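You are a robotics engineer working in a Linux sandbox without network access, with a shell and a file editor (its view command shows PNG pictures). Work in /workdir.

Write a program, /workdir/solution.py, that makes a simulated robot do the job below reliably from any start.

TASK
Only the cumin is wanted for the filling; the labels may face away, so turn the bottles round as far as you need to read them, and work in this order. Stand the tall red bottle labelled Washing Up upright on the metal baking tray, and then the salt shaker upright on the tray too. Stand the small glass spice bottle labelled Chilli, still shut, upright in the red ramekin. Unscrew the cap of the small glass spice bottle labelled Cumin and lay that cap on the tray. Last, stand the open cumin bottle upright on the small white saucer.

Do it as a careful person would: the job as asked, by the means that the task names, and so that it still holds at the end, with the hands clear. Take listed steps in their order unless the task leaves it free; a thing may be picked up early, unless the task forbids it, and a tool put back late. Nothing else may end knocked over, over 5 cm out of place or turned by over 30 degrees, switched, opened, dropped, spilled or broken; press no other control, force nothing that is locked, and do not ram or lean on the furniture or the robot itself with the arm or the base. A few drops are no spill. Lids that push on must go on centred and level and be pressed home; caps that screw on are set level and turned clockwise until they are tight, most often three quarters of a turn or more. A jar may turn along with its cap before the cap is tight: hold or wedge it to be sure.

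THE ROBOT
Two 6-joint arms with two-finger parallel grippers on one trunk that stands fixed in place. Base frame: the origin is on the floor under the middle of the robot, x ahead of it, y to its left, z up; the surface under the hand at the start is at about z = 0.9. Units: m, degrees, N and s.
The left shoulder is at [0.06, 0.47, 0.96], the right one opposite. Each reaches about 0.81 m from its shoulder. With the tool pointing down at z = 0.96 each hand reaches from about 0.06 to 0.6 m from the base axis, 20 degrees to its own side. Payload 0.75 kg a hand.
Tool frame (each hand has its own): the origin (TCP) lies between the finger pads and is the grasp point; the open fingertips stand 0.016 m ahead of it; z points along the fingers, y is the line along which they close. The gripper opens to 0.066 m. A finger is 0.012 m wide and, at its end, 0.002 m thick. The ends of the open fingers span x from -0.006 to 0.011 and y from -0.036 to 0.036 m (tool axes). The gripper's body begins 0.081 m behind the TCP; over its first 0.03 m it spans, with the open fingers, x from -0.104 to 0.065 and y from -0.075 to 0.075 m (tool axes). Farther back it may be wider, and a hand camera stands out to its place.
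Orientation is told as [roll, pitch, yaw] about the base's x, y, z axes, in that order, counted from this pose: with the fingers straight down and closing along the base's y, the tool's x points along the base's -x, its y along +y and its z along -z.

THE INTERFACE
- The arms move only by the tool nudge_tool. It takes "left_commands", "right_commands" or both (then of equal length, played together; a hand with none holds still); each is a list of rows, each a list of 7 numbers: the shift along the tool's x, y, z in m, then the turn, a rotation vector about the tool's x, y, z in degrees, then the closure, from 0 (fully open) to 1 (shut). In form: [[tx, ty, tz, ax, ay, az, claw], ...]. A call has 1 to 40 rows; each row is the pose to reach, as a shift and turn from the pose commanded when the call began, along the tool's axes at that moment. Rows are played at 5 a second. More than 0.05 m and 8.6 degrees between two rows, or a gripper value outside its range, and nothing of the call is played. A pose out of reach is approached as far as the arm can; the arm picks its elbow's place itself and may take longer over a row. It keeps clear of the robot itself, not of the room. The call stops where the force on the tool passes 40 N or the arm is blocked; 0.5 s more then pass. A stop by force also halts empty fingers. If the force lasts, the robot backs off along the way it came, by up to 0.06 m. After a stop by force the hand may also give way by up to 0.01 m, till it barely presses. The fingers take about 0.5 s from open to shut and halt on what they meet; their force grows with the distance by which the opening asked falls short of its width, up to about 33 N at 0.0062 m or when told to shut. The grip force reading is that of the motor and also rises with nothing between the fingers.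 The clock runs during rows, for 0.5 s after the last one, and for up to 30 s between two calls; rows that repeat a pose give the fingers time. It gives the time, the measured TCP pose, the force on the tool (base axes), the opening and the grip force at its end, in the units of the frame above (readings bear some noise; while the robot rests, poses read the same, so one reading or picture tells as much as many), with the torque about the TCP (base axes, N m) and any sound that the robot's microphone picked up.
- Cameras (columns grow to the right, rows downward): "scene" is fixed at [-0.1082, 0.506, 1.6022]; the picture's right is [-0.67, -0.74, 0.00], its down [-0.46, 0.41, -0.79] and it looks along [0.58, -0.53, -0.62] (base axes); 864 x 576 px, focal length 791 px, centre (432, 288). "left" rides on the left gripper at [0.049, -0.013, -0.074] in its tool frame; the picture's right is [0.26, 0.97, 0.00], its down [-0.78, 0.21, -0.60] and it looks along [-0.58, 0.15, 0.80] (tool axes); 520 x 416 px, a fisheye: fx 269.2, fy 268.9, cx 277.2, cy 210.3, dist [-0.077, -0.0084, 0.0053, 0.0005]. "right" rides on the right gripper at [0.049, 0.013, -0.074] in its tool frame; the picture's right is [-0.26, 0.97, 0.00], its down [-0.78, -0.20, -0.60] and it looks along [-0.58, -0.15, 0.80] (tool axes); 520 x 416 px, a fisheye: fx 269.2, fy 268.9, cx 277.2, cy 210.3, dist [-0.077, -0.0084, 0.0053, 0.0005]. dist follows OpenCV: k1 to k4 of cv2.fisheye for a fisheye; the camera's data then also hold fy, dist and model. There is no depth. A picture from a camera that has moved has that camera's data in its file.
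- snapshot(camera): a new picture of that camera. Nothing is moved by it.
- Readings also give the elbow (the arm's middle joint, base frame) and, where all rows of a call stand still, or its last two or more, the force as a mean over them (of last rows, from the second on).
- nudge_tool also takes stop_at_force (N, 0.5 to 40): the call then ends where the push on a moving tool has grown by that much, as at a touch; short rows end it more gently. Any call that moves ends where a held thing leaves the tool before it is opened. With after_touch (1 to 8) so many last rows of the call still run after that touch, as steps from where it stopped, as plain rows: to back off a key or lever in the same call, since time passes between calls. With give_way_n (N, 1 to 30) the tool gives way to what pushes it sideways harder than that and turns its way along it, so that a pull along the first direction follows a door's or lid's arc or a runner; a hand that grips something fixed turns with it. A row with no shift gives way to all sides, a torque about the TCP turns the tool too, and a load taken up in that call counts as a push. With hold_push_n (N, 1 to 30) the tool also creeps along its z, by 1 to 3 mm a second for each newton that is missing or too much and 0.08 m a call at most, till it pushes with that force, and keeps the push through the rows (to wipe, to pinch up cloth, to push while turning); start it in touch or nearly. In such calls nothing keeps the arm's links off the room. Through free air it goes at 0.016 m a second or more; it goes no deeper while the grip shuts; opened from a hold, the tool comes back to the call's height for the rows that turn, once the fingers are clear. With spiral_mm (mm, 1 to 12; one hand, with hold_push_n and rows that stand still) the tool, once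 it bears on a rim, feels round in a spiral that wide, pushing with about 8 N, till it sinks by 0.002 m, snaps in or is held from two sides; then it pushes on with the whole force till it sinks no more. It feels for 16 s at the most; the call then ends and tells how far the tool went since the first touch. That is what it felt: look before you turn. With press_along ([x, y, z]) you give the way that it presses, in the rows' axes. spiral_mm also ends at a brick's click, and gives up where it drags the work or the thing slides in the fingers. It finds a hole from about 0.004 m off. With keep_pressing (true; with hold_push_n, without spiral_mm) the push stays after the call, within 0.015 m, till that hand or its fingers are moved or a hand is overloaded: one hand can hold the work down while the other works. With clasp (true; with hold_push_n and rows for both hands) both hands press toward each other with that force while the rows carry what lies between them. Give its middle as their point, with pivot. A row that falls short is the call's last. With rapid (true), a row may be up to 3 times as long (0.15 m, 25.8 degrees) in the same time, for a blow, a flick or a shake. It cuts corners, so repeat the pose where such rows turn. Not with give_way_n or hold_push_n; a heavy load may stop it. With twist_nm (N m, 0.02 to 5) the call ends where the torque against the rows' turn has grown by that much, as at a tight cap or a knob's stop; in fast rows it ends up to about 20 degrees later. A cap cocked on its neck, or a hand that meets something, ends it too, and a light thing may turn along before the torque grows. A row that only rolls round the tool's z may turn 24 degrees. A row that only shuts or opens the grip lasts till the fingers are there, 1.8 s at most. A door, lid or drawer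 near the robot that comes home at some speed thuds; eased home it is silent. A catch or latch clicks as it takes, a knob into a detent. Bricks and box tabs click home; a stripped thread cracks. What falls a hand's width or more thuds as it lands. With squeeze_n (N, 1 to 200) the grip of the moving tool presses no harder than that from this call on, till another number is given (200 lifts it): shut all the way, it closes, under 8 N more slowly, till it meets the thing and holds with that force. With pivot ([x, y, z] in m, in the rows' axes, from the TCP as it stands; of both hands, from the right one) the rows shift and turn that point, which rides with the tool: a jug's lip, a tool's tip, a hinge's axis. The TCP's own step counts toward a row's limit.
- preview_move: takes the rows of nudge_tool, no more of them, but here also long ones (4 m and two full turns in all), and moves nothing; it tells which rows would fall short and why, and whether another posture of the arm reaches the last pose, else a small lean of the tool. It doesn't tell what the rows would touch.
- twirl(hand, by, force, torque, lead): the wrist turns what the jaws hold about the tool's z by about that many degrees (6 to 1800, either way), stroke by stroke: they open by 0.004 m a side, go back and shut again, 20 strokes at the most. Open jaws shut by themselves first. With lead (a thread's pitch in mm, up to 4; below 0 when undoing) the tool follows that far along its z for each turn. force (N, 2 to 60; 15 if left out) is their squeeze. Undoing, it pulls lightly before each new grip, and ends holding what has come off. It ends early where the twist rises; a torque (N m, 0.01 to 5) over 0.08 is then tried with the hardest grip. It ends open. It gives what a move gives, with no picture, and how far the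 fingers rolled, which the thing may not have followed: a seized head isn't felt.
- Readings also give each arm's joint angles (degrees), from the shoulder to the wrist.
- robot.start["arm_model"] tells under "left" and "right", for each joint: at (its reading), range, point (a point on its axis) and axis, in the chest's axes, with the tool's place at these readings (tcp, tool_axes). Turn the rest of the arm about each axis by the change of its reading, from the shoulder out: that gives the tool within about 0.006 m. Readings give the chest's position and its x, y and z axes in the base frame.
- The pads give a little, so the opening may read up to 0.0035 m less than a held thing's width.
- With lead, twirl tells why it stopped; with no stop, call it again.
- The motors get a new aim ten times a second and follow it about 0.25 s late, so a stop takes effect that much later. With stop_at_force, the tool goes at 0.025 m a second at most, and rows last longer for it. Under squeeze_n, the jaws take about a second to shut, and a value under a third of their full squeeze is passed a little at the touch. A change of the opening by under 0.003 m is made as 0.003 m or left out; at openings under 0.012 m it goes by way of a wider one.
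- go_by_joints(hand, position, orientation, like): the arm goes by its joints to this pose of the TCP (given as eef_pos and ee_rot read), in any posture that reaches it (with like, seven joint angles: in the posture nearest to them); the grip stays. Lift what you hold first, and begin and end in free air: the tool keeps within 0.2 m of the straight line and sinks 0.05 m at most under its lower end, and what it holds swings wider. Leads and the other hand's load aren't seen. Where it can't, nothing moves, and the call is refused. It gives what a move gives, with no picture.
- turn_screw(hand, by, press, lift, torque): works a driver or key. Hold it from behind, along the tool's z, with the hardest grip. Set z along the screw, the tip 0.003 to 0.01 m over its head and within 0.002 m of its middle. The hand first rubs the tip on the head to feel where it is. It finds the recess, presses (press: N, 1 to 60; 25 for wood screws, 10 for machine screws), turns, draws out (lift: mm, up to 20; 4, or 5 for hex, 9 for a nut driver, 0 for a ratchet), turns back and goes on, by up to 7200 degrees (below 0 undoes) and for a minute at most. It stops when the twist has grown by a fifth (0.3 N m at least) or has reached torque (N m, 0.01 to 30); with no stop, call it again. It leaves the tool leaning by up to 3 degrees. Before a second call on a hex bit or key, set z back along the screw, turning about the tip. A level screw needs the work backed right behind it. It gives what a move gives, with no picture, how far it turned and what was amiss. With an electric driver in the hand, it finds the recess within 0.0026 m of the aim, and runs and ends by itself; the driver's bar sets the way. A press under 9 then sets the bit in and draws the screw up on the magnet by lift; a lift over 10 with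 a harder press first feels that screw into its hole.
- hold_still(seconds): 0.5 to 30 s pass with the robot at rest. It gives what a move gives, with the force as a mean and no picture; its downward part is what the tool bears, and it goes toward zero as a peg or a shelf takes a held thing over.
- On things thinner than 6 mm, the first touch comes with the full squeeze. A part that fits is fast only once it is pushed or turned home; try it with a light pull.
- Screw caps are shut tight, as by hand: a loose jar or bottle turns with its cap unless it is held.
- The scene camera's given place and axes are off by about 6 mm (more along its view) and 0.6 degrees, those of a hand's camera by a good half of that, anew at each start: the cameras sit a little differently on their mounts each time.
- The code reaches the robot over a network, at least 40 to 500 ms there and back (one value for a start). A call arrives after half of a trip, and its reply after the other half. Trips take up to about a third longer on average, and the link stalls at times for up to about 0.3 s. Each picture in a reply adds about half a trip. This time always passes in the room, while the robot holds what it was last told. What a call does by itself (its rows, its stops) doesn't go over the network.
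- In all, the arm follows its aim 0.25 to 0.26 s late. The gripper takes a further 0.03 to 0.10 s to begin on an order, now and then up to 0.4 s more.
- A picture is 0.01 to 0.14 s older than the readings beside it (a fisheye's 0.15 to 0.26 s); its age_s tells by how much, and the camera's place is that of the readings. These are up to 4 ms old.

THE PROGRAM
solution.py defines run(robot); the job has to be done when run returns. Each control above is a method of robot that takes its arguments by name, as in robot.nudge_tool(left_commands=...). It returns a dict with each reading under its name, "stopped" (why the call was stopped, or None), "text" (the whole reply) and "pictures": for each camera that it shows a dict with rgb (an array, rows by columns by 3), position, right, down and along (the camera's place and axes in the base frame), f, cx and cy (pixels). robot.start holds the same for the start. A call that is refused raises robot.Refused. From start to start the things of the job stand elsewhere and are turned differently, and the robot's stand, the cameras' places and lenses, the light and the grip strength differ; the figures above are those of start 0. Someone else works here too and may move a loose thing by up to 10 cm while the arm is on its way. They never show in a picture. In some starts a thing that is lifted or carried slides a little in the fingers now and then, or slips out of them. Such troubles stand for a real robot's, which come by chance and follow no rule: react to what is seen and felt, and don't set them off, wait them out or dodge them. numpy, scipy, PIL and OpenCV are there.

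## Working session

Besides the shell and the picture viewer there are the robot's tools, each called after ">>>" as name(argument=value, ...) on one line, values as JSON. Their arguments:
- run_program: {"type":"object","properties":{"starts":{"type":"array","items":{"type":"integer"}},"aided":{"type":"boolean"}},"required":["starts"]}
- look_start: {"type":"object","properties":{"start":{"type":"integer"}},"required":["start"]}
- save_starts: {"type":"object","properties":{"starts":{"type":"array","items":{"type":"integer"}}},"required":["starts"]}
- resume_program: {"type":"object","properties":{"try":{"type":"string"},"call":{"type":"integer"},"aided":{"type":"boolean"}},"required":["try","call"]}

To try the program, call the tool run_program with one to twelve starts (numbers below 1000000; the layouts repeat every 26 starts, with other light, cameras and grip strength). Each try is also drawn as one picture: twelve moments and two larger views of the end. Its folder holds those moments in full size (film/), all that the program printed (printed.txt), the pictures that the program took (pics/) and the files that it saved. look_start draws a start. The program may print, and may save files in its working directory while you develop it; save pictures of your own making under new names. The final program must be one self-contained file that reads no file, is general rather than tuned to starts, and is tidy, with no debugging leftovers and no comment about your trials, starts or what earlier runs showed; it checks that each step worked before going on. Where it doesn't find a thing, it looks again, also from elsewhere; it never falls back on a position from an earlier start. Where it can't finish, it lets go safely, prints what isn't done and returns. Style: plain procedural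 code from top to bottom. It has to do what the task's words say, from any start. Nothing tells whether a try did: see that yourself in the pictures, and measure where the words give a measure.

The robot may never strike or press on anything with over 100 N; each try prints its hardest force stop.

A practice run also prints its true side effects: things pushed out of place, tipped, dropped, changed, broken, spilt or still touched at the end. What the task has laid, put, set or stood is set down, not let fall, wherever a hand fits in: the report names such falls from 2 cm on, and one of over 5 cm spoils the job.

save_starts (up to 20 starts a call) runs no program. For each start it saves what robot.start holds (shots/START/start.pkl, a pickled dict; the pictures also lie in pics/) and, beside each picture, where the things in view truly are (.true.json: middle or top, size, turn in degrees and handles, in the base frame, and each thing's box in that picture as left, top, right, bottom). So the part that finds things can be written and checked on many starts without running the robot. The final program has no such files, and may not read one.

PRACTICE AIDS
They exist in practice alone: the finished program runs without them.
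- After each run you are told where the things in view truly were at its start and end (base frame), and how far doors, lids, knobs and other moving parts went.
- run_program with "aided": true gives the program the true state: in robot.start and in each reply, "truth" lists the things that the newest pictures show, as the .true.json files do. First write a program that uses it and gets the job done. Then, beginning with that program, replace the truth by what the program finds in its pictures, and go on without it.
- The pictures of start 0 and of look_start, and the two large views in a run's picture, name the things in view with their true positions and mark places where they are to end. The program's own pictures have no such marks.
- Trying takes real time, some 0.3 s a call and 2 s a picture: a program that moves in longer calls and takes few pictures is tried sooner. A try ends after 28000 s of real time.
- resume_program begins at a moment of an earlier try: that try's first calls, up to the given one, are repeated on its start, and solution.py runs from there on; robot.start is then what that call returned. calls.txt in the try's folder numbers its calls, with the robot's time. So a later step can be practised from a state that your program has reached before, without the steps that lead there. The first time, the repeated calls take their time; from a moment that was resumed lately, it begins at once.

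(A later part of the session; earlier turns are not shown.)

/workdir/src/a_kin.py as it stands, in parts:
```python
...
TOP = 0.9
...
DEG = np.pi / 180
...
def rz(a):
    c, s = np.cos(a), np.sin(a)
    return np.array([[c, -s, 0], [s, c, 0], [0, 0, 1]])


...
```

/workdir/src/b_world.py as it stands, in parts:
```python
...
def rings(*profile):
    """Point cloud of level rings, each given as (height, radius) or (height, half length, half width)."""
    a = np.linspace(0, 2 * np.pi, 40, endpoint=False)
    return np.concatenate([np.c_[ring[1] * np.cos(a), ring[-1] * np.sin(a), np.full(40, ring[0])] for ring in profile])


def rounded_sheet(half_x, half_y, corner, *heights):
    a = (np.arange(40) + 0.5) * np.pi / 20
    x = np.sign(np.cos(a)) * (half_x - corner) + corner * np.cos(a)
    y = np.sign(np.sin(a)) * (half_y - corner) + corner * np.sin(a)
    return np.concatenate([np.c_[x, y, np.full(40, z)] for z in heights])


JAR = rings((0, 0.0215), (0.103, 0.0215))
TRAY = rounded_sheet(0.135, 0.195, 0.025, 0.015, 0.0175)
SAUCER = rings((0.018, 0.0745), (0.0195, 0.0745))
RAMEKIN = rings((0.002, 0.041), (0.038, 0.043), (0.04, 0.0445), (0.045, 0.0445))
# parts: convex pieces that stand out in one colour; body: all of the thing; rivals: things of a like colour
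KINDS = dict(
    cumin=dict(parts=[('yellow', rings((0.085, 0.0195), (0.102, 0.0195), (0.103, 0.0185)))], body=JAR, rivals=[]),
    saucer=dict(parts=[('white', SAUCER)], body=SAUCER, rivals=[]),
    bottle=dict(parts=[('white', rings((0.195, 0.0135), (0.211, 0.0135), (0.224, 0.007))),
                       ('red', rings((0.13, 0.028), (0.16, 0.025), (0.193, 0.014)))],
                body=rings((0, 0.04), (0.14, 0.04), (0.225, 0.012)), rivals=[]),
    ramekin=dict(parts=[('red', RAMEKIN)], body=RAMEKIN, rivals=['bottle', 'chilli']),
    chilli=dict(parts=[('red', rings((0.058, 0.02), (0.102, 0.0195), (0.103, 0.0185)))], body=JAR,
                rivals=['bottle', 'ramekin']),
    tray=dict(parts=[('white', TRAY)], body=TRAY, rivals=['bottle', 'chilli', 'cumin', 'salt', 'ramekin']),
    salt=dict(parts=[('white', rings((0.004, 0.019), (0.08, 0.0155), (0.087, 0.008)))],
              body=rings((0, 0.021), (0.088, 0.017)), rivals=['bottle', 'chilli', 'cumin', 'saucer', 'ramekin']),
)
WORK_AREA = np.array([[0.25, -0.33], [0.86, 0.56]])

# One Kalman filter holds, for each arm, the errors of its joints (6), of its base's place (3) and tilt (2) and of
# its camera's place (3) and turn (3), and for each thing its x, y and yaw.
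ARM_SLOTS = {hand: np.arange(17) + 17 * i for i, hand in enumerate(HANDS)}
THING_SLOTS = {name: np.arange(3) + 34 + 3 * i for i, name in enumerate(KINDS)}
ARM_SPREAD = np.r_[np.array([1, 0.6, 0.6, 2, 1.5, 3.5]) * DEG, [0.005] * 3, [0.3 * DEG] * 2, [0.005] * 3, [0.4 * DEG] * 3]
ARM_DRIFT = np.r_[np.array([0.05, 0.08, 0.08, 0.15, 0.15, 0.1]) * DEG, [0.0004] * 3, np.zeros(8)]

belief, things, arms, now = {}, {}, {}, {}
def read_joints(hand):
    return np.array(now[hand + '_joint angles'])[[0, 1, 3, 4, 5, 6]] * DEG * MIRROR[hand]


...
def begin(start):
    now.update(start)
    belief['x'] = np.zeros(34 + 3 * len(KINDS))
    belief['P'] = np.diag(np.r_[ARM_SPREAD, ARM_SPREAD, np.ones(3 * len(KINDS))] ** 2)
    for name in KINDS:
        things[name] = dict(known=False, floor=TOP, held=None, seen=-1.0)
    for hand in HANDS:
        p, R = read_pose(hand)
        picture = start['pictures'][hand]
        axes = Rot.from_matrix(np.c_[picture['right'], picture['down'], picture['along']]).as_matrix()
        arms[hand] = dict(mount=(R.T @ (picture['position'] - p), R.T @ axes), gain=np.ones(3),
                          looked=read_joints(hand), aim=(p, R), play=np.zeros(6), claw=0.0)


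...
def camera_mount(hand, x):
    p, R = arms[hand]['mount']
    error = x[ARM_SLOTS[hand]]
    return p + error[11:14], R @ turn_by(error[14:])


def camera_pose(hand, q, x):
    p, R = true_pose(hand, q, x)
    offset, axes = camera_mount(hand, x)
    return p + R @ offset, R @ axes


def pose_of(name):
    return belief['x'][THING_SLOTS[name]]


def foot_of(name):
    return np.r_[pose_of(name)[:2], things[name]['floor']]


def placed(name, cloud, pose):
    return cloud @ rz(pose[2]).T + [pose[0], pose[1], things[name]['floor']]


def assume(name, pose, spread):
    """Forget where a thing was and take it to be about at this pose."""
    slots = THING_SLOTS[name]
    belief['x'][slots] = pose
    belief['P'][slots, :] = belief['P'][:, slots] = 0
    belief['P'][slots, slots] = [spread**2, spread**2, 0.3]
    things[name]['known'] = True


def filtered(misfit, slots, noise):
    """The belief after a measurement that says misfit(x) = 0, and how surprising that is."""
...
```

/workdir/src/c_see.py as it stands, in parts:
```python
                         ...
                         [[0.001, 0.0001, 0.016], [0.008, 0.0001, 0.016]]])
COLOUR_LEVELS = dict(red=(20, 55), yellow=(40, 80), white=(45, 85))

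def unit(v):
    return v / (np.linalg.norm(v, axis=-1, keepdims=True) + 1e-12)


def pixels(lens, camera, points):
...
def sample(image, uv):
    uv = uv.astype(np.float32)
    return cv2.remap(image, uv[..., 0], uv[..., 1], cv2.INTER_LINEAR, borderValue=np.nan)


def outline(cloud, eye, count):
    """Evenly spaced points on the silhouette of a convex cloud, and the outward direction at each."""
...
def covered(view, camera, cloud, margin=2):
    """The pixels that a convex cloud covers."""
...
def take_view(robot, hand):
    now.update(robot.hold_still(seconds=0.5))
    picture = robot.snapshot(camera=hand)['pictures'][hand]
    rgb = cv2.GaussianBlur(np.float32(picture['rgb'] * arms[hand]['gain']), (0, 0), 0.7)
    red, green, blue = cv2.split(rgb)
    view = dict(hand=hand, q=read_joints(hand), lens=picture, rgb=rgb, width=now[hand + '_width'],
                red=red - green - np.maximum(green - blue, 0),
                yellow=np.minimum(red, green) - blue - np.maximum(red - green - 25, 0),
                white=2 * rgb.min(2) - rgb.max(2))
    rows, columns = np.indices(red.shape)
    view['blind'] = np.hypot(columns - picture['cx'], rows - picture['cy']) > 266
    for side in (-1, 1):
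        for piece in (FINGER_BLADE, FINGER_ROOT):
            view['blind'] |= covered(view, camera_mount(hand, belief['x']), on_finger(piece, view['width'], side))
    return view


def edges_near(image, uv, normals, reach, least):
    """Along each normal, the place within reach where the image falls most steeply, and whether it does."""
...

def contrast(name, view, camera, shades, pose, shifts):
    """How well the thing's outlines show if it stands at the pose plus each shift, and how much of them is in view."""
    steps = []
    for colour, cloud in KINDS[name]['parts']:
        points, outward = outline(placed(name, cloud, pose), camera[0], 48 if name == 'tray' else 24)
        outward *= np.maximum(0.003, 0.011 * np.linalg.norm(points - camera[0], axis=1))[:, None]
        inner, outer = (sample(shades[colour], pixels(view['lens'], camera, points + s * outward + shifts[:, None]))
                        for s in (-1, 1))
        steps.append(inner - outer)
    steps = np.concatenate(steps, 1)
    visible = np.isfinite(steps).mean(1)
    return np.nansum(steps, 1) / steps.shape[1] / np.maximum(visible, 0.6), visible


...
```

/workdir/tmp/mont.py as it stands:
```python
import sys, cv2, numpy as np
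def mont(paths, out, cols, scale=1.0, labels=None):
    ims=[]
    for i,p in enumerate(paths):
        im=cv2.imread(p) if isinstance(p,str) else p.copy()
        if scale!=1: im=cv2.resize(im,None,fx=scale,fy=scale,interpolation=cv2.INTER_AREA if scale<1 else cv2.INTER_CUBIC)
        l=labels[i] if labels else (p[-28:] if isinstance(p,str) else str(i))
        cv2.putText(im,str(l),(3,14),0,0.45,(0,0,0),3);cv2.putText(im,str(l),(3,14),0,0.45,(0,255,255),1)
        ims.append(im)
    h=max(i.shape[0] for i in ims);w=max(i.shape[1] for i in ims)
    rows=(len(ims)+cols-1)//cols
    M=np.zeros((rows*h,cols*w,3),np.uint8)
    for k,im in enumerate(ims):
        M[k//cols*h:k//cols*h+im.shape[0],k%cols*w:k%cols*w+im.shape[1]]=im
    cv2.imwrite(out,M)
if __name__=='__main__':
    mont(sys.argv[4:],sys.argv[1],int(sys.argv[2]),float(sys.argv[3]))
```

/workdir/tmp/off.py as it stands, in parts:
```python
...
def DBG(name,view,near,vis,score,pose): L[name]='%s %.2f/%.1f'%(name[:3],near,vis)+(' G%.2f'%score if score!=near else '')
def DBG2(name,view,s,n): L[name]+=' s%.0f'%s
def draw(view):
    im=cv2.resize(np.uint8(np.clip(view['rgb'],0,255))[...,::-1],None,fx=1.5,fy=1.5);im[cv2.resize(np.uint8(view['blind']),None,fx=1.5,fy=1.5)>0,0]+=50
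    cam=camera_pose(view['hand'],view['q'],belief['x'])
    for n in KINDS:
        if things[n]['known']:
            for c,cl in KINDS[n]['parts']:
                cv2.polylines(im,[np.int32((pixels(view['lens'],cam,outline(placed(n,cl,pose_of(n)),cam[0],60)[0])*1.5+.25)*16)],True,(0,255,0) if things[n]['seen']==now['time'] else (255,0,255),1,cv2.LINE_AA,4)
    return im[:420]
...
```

```bash
cd /workdir; python - <<'E'
s=open('src/b_world.py').read()
a=s.index("JAR = rings"); b=s.index("WORK_AREA =")
s=s[:a]+'''JAR = rings((0, 0.0215), (0.103, 0.0215))
TRAY = rounded_sheet(0.135, 0.195, 0.025, 0.015, 0.0175)
SAUCER = rings((0.018, 0.0742), (0.0195, 0.0742))
# parts:  convex pieces that stand out in one colour, with the heights between which their outline shows
# body:   all of the thing;  solid: (radius, height) of cylinders that hold it;  rivals: things of a like colour
KINDS = dict(
    cumin=dict(parts=[('yellow', rings((0.085, 0.019), (0.102, 0.019), (0.103, 0.018)), 0, 1)],
               body=JAR, solid=[(0.022, 0.104)], rivals=[]),
    saucer=dict(parts=[('white', SAUCER, 0, 1)], body=SAUCER, solid=[(0.075, 0.02)], rivals=[], floor=0.009),
    bottle=dict(parts=[('red', rings((0.1, 0.041, 0.026), (0.125, 0.0385, 0.025), (0.145, 0.032, 0.021),
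                                     (0.185, 0.011, 0.01)), 0.102, 0.183),
                       ('pale', rings((0.1926, 0.015), (0.207, 0.015)), 0, 0.193)],
                body=rings((0, 0.04, 0.026), (0.13, 0.04, 0.026), (0.225, 0.011)),
                solid=[(0.042, 0.15), (0.03, 0.175), (0.018, 0.226)], rivals=[], yaws=np.arange(0, 180, 30) * DEG),
    ramekin=dict(parts=[('red', rings((0.002, 0.0425), (0.04, 0.043)), 0, 0.034), ('white', rings((0.045, 0.043)), 0, 1)],
                 body=rings((0, 0.043), (0.046, 0.045)), solid=[(0.045, 0.046)], rivals=['bottle', 'chilli'], floor=0.011),
    chilli=dict(parts=[('red', rings((0.055, 0.0185), (0.102, 0.019), (0.103, 0.018)), 0.057, 1)],
                body=JAR, solid=[(0.022, 0.104)], rivals=['bottle', 'ramekin']),
    tray=dict(parts=[('white', TRAY, 0, 1)], body=TRAY, solid=[], rivals=['bottle', 'chilli', 'cumin', 'salt', 'ramekin'],
              yaws=np.arange(-32, 33, 4) * DEG, floor=0.007),
    salt=dict(parts=[('white', rings((0.0036, 0.0175), (0.06, 0.0145)), 0, 0.058),
                     ('white', rings((0.077, 0.0156), (0.0865, 0.009)), 0, 1)],
              body=rings((0, 0.021), (0.088, 0.017)), solid=[(0.021, 0.089)],
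              rivals=['bottle', 'chilli', 'cumin', 'saucer', 'ramekin']),
)
'''+s[b:]
s=s.replace("play=np.zeros(6), claw=0.0)","order=read_joints(hand), play=np.zeros(6),\n                          bias=np.zeros(6), claw=0.0, in_step=False, holds=None)")
s=s.replace("floor=TOP, held=None, seen=-1.0","floor=TOP, seen=-1.0")
s=s.replace('''def assume(''','''def inside(support, xy):
    """How far a place lies inside the rim of the tray, the ramekin or the saucer."""
    pose = pose_of(support)
    offset = (xy - pose[:2]) @ rz(pose[2])[:2, :2]
    if support == 'tray':
        return ([0.135, 0.195] - abs(offset)).min(-1)
    return KINDS[support]['solid'][0][0] - np.linalg.norm(offset, axis=-1)


def floor_at(xy):
    return TOP + max([0] + [kind['floor'] for name, kind in KINDS.items()
                            if 'floor' in kind and things[name]['known'] and inside(name, xy) > 0.01])


def is_held(name):
    return any(arm['holds'] and arm['holds']['name'] == name for arm in arms.values())


def assume(''')
s=s.replace("    things[name]['known'] = True\n","    things[name].update(known=True, floor=TOP if 'floor' in KINDS[name] else floor_at(np.array(pose[:2])))\n")
open('src/b_world.py','w').write(s)

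s=open('src/c_see.py').read()
s=s.replace("COLOUR_LEVELS = dict(red=(20, 55),","COLOUR_LEVELS = dict(red=(20, 55), pale=(-55, -20),")
s=s.replace("    rows, columns = np.indices","    view['pale'] = -view['red']\n    rows, columns = np.indices")
a=s.index("def contrast(")
s=s[:a]+'''def part_outlines(name, pose, eye, count):
    for colour, cloud, low, high in KINDS[name]['parts']:
        points, outward = outline(placed(name, cloud, pose), eye, 2 * count if name == 'tray' else count)
        shows = abs(points[:, 2] - things[name]['floor'] - (low + high) / 2) < (high - low) / 2
        if shows.any():
            yield colour, points[shows], outward[shows]


def contrast(name, view, camera, shades, pose, shifts):
    """How well the thing's outlines show if it stands at the pose plus each shift, and how much of them is in view."""
    steps = [np.full((len(shifts), 1), np.nan)]
    for colour, points, outward in part_outlines(name, pose, camera[0], 24):
        outward *= np.maximum(0.003, 0.011 * np.linalg.norm(points - camera[0], axis=1))[:, None]
        inner, outer = (sample(shades[colour], pixels(view['lens'], camera, points + s * outward + shifts[:, None]))
                        for s in (-1, 1))
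        steps.append(inner - outer)
    steps = np.concatenate(steps, 1)
    visible = np.isfinite(steps).mean(1)
    return np.nansum(steps, 1) / steps.shape[1] / np.maximum(visible, 0.6), visible


def best_pose(name, view, camera, shades, centres, half):
    side = np.arange(-half, half + 1e-6, 0.008 if name == 'tray' else 0.004)
    shifts = np.array([[x, y, 0] for x in side for y in side])
    best = (-1, None)
    for pose in centres:
        score = contrast(name, view, camera, shades, pose, shifts)[0]
        if score.max() > best[0]:
            best = (score.max(), pose + shifts[score.argmax()])
    return best


def traced(name, view, camera, images, pose):
    """Edge pixels of a thing seen near a pose: its own points, where they show, and the outline's normals there."""
    fit, stiffness = np.zeros(4), np.array([2e4, 2e4, 2e4, 20 if 'yaws' in KINDS[name] else 1e9])
    foot = np.array([pose[0], pose[1], things[name]['floor']])
    for reach in (7, 5, 3, 2):
        edges, axes = [np.zeros((0, 7))], rz(pose[2] + fit[3])
        for colour, points, outward in part_outlines(name, pose + [0, 0, fit[3]], camera[0] - fit[:3], 44):
            uv = pixels(view['lens'], camera, points + fit[:3])
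            normals = unit(pixels(view['lens'], camera, points + fit[:3] + 1e-3 * outward) - uv)
            found, ok = edges_near(images[colour], uv, normals, reach, 18)
            edges.append(np.c_[(points - foot) @ axes, found, normals][ok])
        own, found, normals = np.split(np.concatenate(edges), [3, 5], 1)
        for _ in range(3):
            r, *moved = (((pixels(view['lens'], camera, own @ rz(pose[2] + f[3]).T + foot + f[:3]) - found) * normals).sum(1)
                         for f in fit + 1e-4 * np.eye(5, 4, -1))
            J = (np.array(moved) - r).T / 1e-4
            weighted = J.T / (1 + (3 * r / reach) ** 2)
            fit -= np.linalg.solve(weighted @ J + np.diag(stiffness), weighted @ r + stiffness * fit)
    ok = abs(r) < 1.5 + 0.15 / np.linalg.norm(placed(name, KINDS[name]['parts'][0][1], pose).mean(0) - camera[0])
    return own[ok], found[ok], normals[ok]


def mask_of(name, view):
    camera = camera_pose(view['hand'], view['q'], belief['x'])
    return covered(view, camera, placed(name, KINDS[name]['body'], pose_of(name)))


def locate(name, view):
    """Look for one thing in a picture and take what it shows into the belief."""
    hand, thing, kind = view['hand'], things[name], KINDS[name]
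    camera = camera_pose(hand, view['q'], belief['x'])
    blind = view['blind'].copy()
    for other, mask in view['masks'].items():
        nearer = thing['known'] and KINDS[other]['body'][:, 2].max() > 0.05 and (
            np.linalg.norm((foot_of(other) - camera[0])[:2]) < np.linalg.norm((foot_of(name) - camera[0])[:2]))
        if other != name and (nearer or other in kind['rivals']):
            blind |= mask
    images = {part[0]: np.where(blind, np.float32('nan'), view[part[0]]) for part in kind['parts']}
    shades = {c: np.clip((images[c] - COLOUR_LEVELS[c][0]) / float(np.ptp(COLOUR_LEVELS[c])), 0, 1) for c in images}
    score, pose, visible = -1, None, 1
    if thing['known']:
        visible = contrast(name, view, camera, shades, pose_of(name), np.zeros((1, 3)))[1][0]
        score, pose = best_pose(name, view, camera, shades, [pose_of(name)], 0.032)
    near = score
    if score < 0.5 and visible > 0.7:
        inset = np.array([0.15, 0.2]) if name == 'tray' else np.zeros(2)
        xs, ys = (np.arange(a + 0.025, b, 0.05) for a, b in zip(WORK_AREA[0] + inset, WORK_AREA[1] - inset / 2))
        centres = [np.array([x, y, yaw]) for x in xs for y in ys for yaw in kind.get('yaws', [0])]
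        score, pose = best_pose(name, view, camera, shades, centres, 0.024)
    DBG(name, view, near, visible, score, pose)
    if score < (0.5 if score == near else 0.6):
        return
    own, found, normals = traced(name, view, camera, images, pose)
    if len(own) < 14:
        return
    per_mm = 0.27 / np.linalg.norm(placed(name, own, pose).mean(0) - camera[0])
    noise = (0.6 + 0.05 * per_mm**2) * np.eye(len(own)) + (0.15 + 0.1 * per_mm**2) * (normals @ normals.T + 2)

    def misfit(x):
        points = placed(name, own, x[THING_SLOTS[name]])
        return ((pixels(view['lens'], camera_pose(hand, view['q'], x), points) - found) * normals).sum(1)

    slots = np.r_[ARM_SLOTS[hand], THING_SLOTS[name][:3 if 'yaws' in kind else 2]]
    after, surprise = filtered(misfit, slots, noise) if thing['known'] else (None, np.inf)
    DBG2(name, view, surprise, len(own))
    if surprise > 30:
        assume(name, pose, 0.1)
        after = filtered(misfit, slots, noise)[0]
    belief.update(after)
    thing['seen'] = now['time']
    view['masks'][name] = mask_of(name, view)


def look(robot, hand):
    view = take_view(robot, hand)
    slots = ARM_SLOTS[hand]
    belief['P'][slots, slots] += ARM_DRIFT**2 * min(1, 0.1 + np.linalg.norm(view['q'] - arms[hand]['looked']) / 0.5)
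    arms[hand]['looked'] = view['q']
    if arms[hand]['holds']:
        view['blind'] |= covered(view, camera_mount(hand, belief['x']), arms[hand]['holds']['body'], 8)
    standing = [name for name in KINDS if not is_held(name)]
    view['masks'] = {name: mask_of(name, view) for name in standing if things[name]['known']}
    for name in standing:
        locate(name, view)
    DBG3(view)
    return view
'''
open('src/c_see.py','w').write(s)
s=open('tmp/off.py').read()
s=s.replace("for c,cl in KINDS[n]['parts']","for c,cl,_,_ in KINDS[n]['parts']").replace("def draw(view)","def DBG3(view): pass\ndef draw(view)").replace("im[cv2.resize(np.uint8(view['blind']),None,fx=1.5,fy=1.5)>0,0]+=50","im=im.copy();m=cv2.resize(np.uint8(view['blind']),None,fx=1.5,fy=1.5)>0;im[m,0]=np.maximum(im[m,0],90)")
open('tmp/off.py','w').write(s)
E
python tmp/off.py q runs/007* runs/008_start{1,11,14,17,2,5,7} | grep -v '^   '; python tmp/off.py v runs/008_start{14,17}
```

```text
runs/007_start0 5s [4.7 1.2] cum[-0.1  0. ] sau[0.5 0.7] bot[ 0.4 -1.1] ram[0.2 0.4] chi[-0.5  0.3] tra[-1.  -0.3] sal[ 0.  -0.2]
runs/007_start4 5s [ 2.2 -2.7] cum[-0.   0.6] sau[-0.7  1.3] bot[ 1.5 -1. ] ram[0. 0.] chi[-0.8 -0.1] tra[ 0.2 -0.8] sal[0.  0.9]
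runs/008_start1 4s [2.8 2.6] cum[-1.1  0. ] sau[2.9 1.9] bot[-1. -1.] ram[2.1 2.4] chi[ 0.  -1.1] tra[-1.8  2.1] sal[ 0.3 -1.2]
runs/008_start11 4s [1.4 0.5] cum[-1.4  0. ] sau[1.8 2.6] bot[-0.5 -1.4] ram[1.2 2.4] chi[ 0.  -0.9] tra[-1.5  2.1] sal[ 0.4 -0.9]
runs/008_start14 4s [-2.1 -4.2] cum[-0.2 -0.7] sau[0.  2.2] bot[ 2.5 -1.6] ram[0.  0.8] chi[-0.1  2.8] tra[-0.5 -0.8] sal[1. 0.]
runs/008_start17 5s [-2.   0.3] cum[ 0.  -0.6] sau[1.  1.2] bot[-0.9 -1.3] ram[0.9 1.1] chi[-0.6  0. ] tra[-1.1  0.5] sal[ 0.5 -0.3]
runs/008_start2 4s [-1.5  4.8] cum[-0.1  0. ] sau[3.4 0.9] bot[-1.1 -1.3] ram[3.1 1.5] chi[ 1.5 -1.1] tra[-1.  2.] sal[ 0.  -0.8]
runs/008_start5 4s [-2.6  4.3] cum[-0.7  0. ] sau[3.5 2.1] bot[-1.6 -1.8] ram[2.5 2.8] chi[ 1.8 -0.5] tra[-2.   2.4] sal[ 0.  -0.5]
runs/008_start7 4s [0.9 3.3] cum[-1.4 -0.4] sau[2.1 1.6] bot[-0.8 -1.4] ram[1.6 1.8] chi[0.2 0. ] tra[-1.8  1.2] sal[ 0.  -0.7]
l cum -1.00/1.0 G0.99 sinf | sau -1.00/1.0 G0.79 sinf | bot -1.00/1.0 G0.73 sinf | ram -1.00/1.0 G0.98 sinf | chi -1.00/1.0 G0.96 sinf | tra -1.00/1.0 G0.98 sinf | sal -1.00/1.0 G0.85 sinf
l cum 0.86/1.0 s4 | sau 0.67/0.4 s0 | bot 0.88/1.0 s1 | ram 0.00/0.0 | chi 0.93/0.9 s0 | tra 0.97/0.7 s0 | sal 0.91/0.8 s0
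l cum 0.99/1.0 s1 | sau 1.00/0.9 s1 | bot 0.13/0.0 | ram 0.88/0.8 s0 | chi 0.98/0.9 s2 | tra 0.65/0.4 s1 | sal 0.83/0.9 s1
l cum 0.97/1.0 s0 | sau 0.98/1.0 s0 | bot 0.00/0.0 | ram 0.98/1.0 s0 | chi 0.72/0.3 | tra 1.00/0.9 s1 | sal 0.03/0.0
l cum 0.96/1.0 s2 | sau 0.53/0.2 | bot 0.79/0.8 s1 | ram 0.98/1.0 s0 | chi 0.00/0.0 | tra 0.93/0.6 s1 | sal 0.00/0.0
r cum 1.00/1.0 s1 | sau 1.00/1.0 s0 | bot 0.89/0.7 s1 | ram 0.97/0.7 s1 | chi 0.98/0.9 s0 | tra 0.70/0.6 s2 | sal 1.00/1.0 s0
r cum 1.00/0.7 s1 | sau 1.00/0.6 s0 | bot 0.90/1.0 s3 | ram 0.98/1.0 s1 | chi 0.97/0.9 s1 | tra 0.78/0.7 s1 | sal 0.96/1.0 s0
r cum 0.37/0.0 | sau 0.99/0.8 s0 | bot 0.00/0.0 | ram 0.98/1.0 s1 | chi 0.65/0.4 | tra 0.80/0.8 s1 | sal 0.55/0.3 s0
r cum 0.99/1.0 s4 | sau 0.00/0.0 | bot 0.00/0.0 | ram 0.99/1.0 s2 | chi 0.00/0.0 | tra 0.87/0.7 s1 | sal 0.01/0.0
r cum 1.00/1.0 s1 | sau 0.97/1.0 s1 | bot 0.84/0.5 s0 | ram 0.92/0.7 s1 | chi 0.93/0.9 s4 | tra 0.48/0.5 | sal 0.66/1.0 s0
runs/008_start14 4s [-2.1 -4.2] cum[-0.2 -0.7] sau[0.  2.2] bot[ 2.5 -1.6] ram[0.  0.8] chi[-0.1  2.8] tra[-0.5 -0.8] sal[1. 0.]
   left [ 1.5 -0.1 -0.1 -5.3  0.4 -3.2] [ 1.1  0.9 -3.7] [-0.  -0.3] [-5.5 -1.1  0.5] [-0.1  0.  -0.1]
   right [-0.3  0.2  0.  -0.1  1.  -2.6] [-1.1 -0.6 -2. ] [-0.1 -0.2] [ 0.2  0.2 -0.4] [-0.3  0.3 -0.3]
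l cum -1.00/1.0 G0.98 sinf | sau -1.00/1.0 G0.80 sinf | bot -1.00/1.0 G0.57 | ram -1.00/1.0 G0.98 sinf | chi -1.00/1.0 G0.96 sinf | tra -1.00/1.0 G0.94 sinf | sal -1.00/1.0 G0.73 sinf
l cum 0.99/1.0 s4 | sau 0.85/0.4 s0 | bot -1.00/1.0 G0.76 sinf | ram 0.00/0.0 | chi 0.59/0.3 | tra 0.97/0.8 s1 | sal 0.84/1.0 s1
l cum 0.99/1.0 s3 | sau 0.99/1.0 s0 | bot 0.00/0.0 | ram 0.96/1.0 s0 | chi 1.00/0.9 s1 | tra 0.99/0.6 s0 | sal 0.84/1.0 s1
l cum 0.00/0.0 | sau 0.89/0.6 s1 | bot 0.00/0.0 | ram 0.99/1.0 s0 | chi 0.00/0.0 | tra 1.00/0.8 s1 | sal 0.00/0.0
l cum 0.00/0.0 | sau 0.01/0.0 | bot 0.77/0.8 s2 | ram 0.97/1.0 s0 | chi 0.15/0.0 | tra 0.87/0.6 s1 | sal 0.73/0.5 s2
r cum 0.00/0.0 | sau 1.00/1.0 s5 | bot 0.00/0.0 | ram 0.98/0.9 s1 | chi 0.97/0.9 s4 | tra 0.82/0.9 s2 | sal 0.00/0.0
r cum 1.00/1.0 s2 | sau 1.00/0.7 s0 | bot 0.93/0.8 s2 | ram 1.00/1.0 s0 | chi 0.94/0.9 s1 | tra 0.79/0.8 s1 | sal 0.62/0.3 s0
r cum 1.00/0.7 s0 | sau 0.99/0.6 s1 | bot 0.00/0.0 | ram 0.98/1.0 s0 | chi 0.94/0.9 s1 | tra 0.86/0.6 s0 | sal 0.26/0.2
r cum 0.00/0.0 | sau 0.00/0.0 | bot 0.00/0.0 | ram 0.98/0.9 s1 | chi 0.40/0.2 | tra 0.95/0.7 s2 | sal 0.11/0.0
r cum 1.00/1.0 s0 | sau 0.00/0.0 | bot 0.92/0.8 s4 | ram 0.26/0.2 | chi 0.96/0.9 s2 | tra 0.88/0.7 s3 | sal 0.48/0.3
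r cum 0.27/0.0 | sau 0.53/0.3 | bot 0.00/0.0 | ram 0.96/1.0 s3 | chi 0.90/0.9 s4 | tra 0.69/0.8 s1 | sal 0.18/0.1
runs/008_start17 5s [-2.   0.3] cum[ 0.  -0.6] sau[1.  1.2] bot[-0.9 -1.3] ram[0.9 1.1] chi[-0.6  0. ] tra[-1.1  0.5] sal[ 0.5 -0.3]
   left [-0.8 -0.2 -0.2  3.2  0.7 -1.3] [-1.4 -4.6 -4.6] [ 0.5 -0.3] [-8.   0.3  2.8] [0.1 0.2 0.2]
   right [ 1.9 -0.   0.  -5.5  0.4 -3. ] [ 1.1  4.7 -3. ] [-0.2 -0. ] [-1.9  0.2 -3.5] [-0.2  0.5 -0. ]
```

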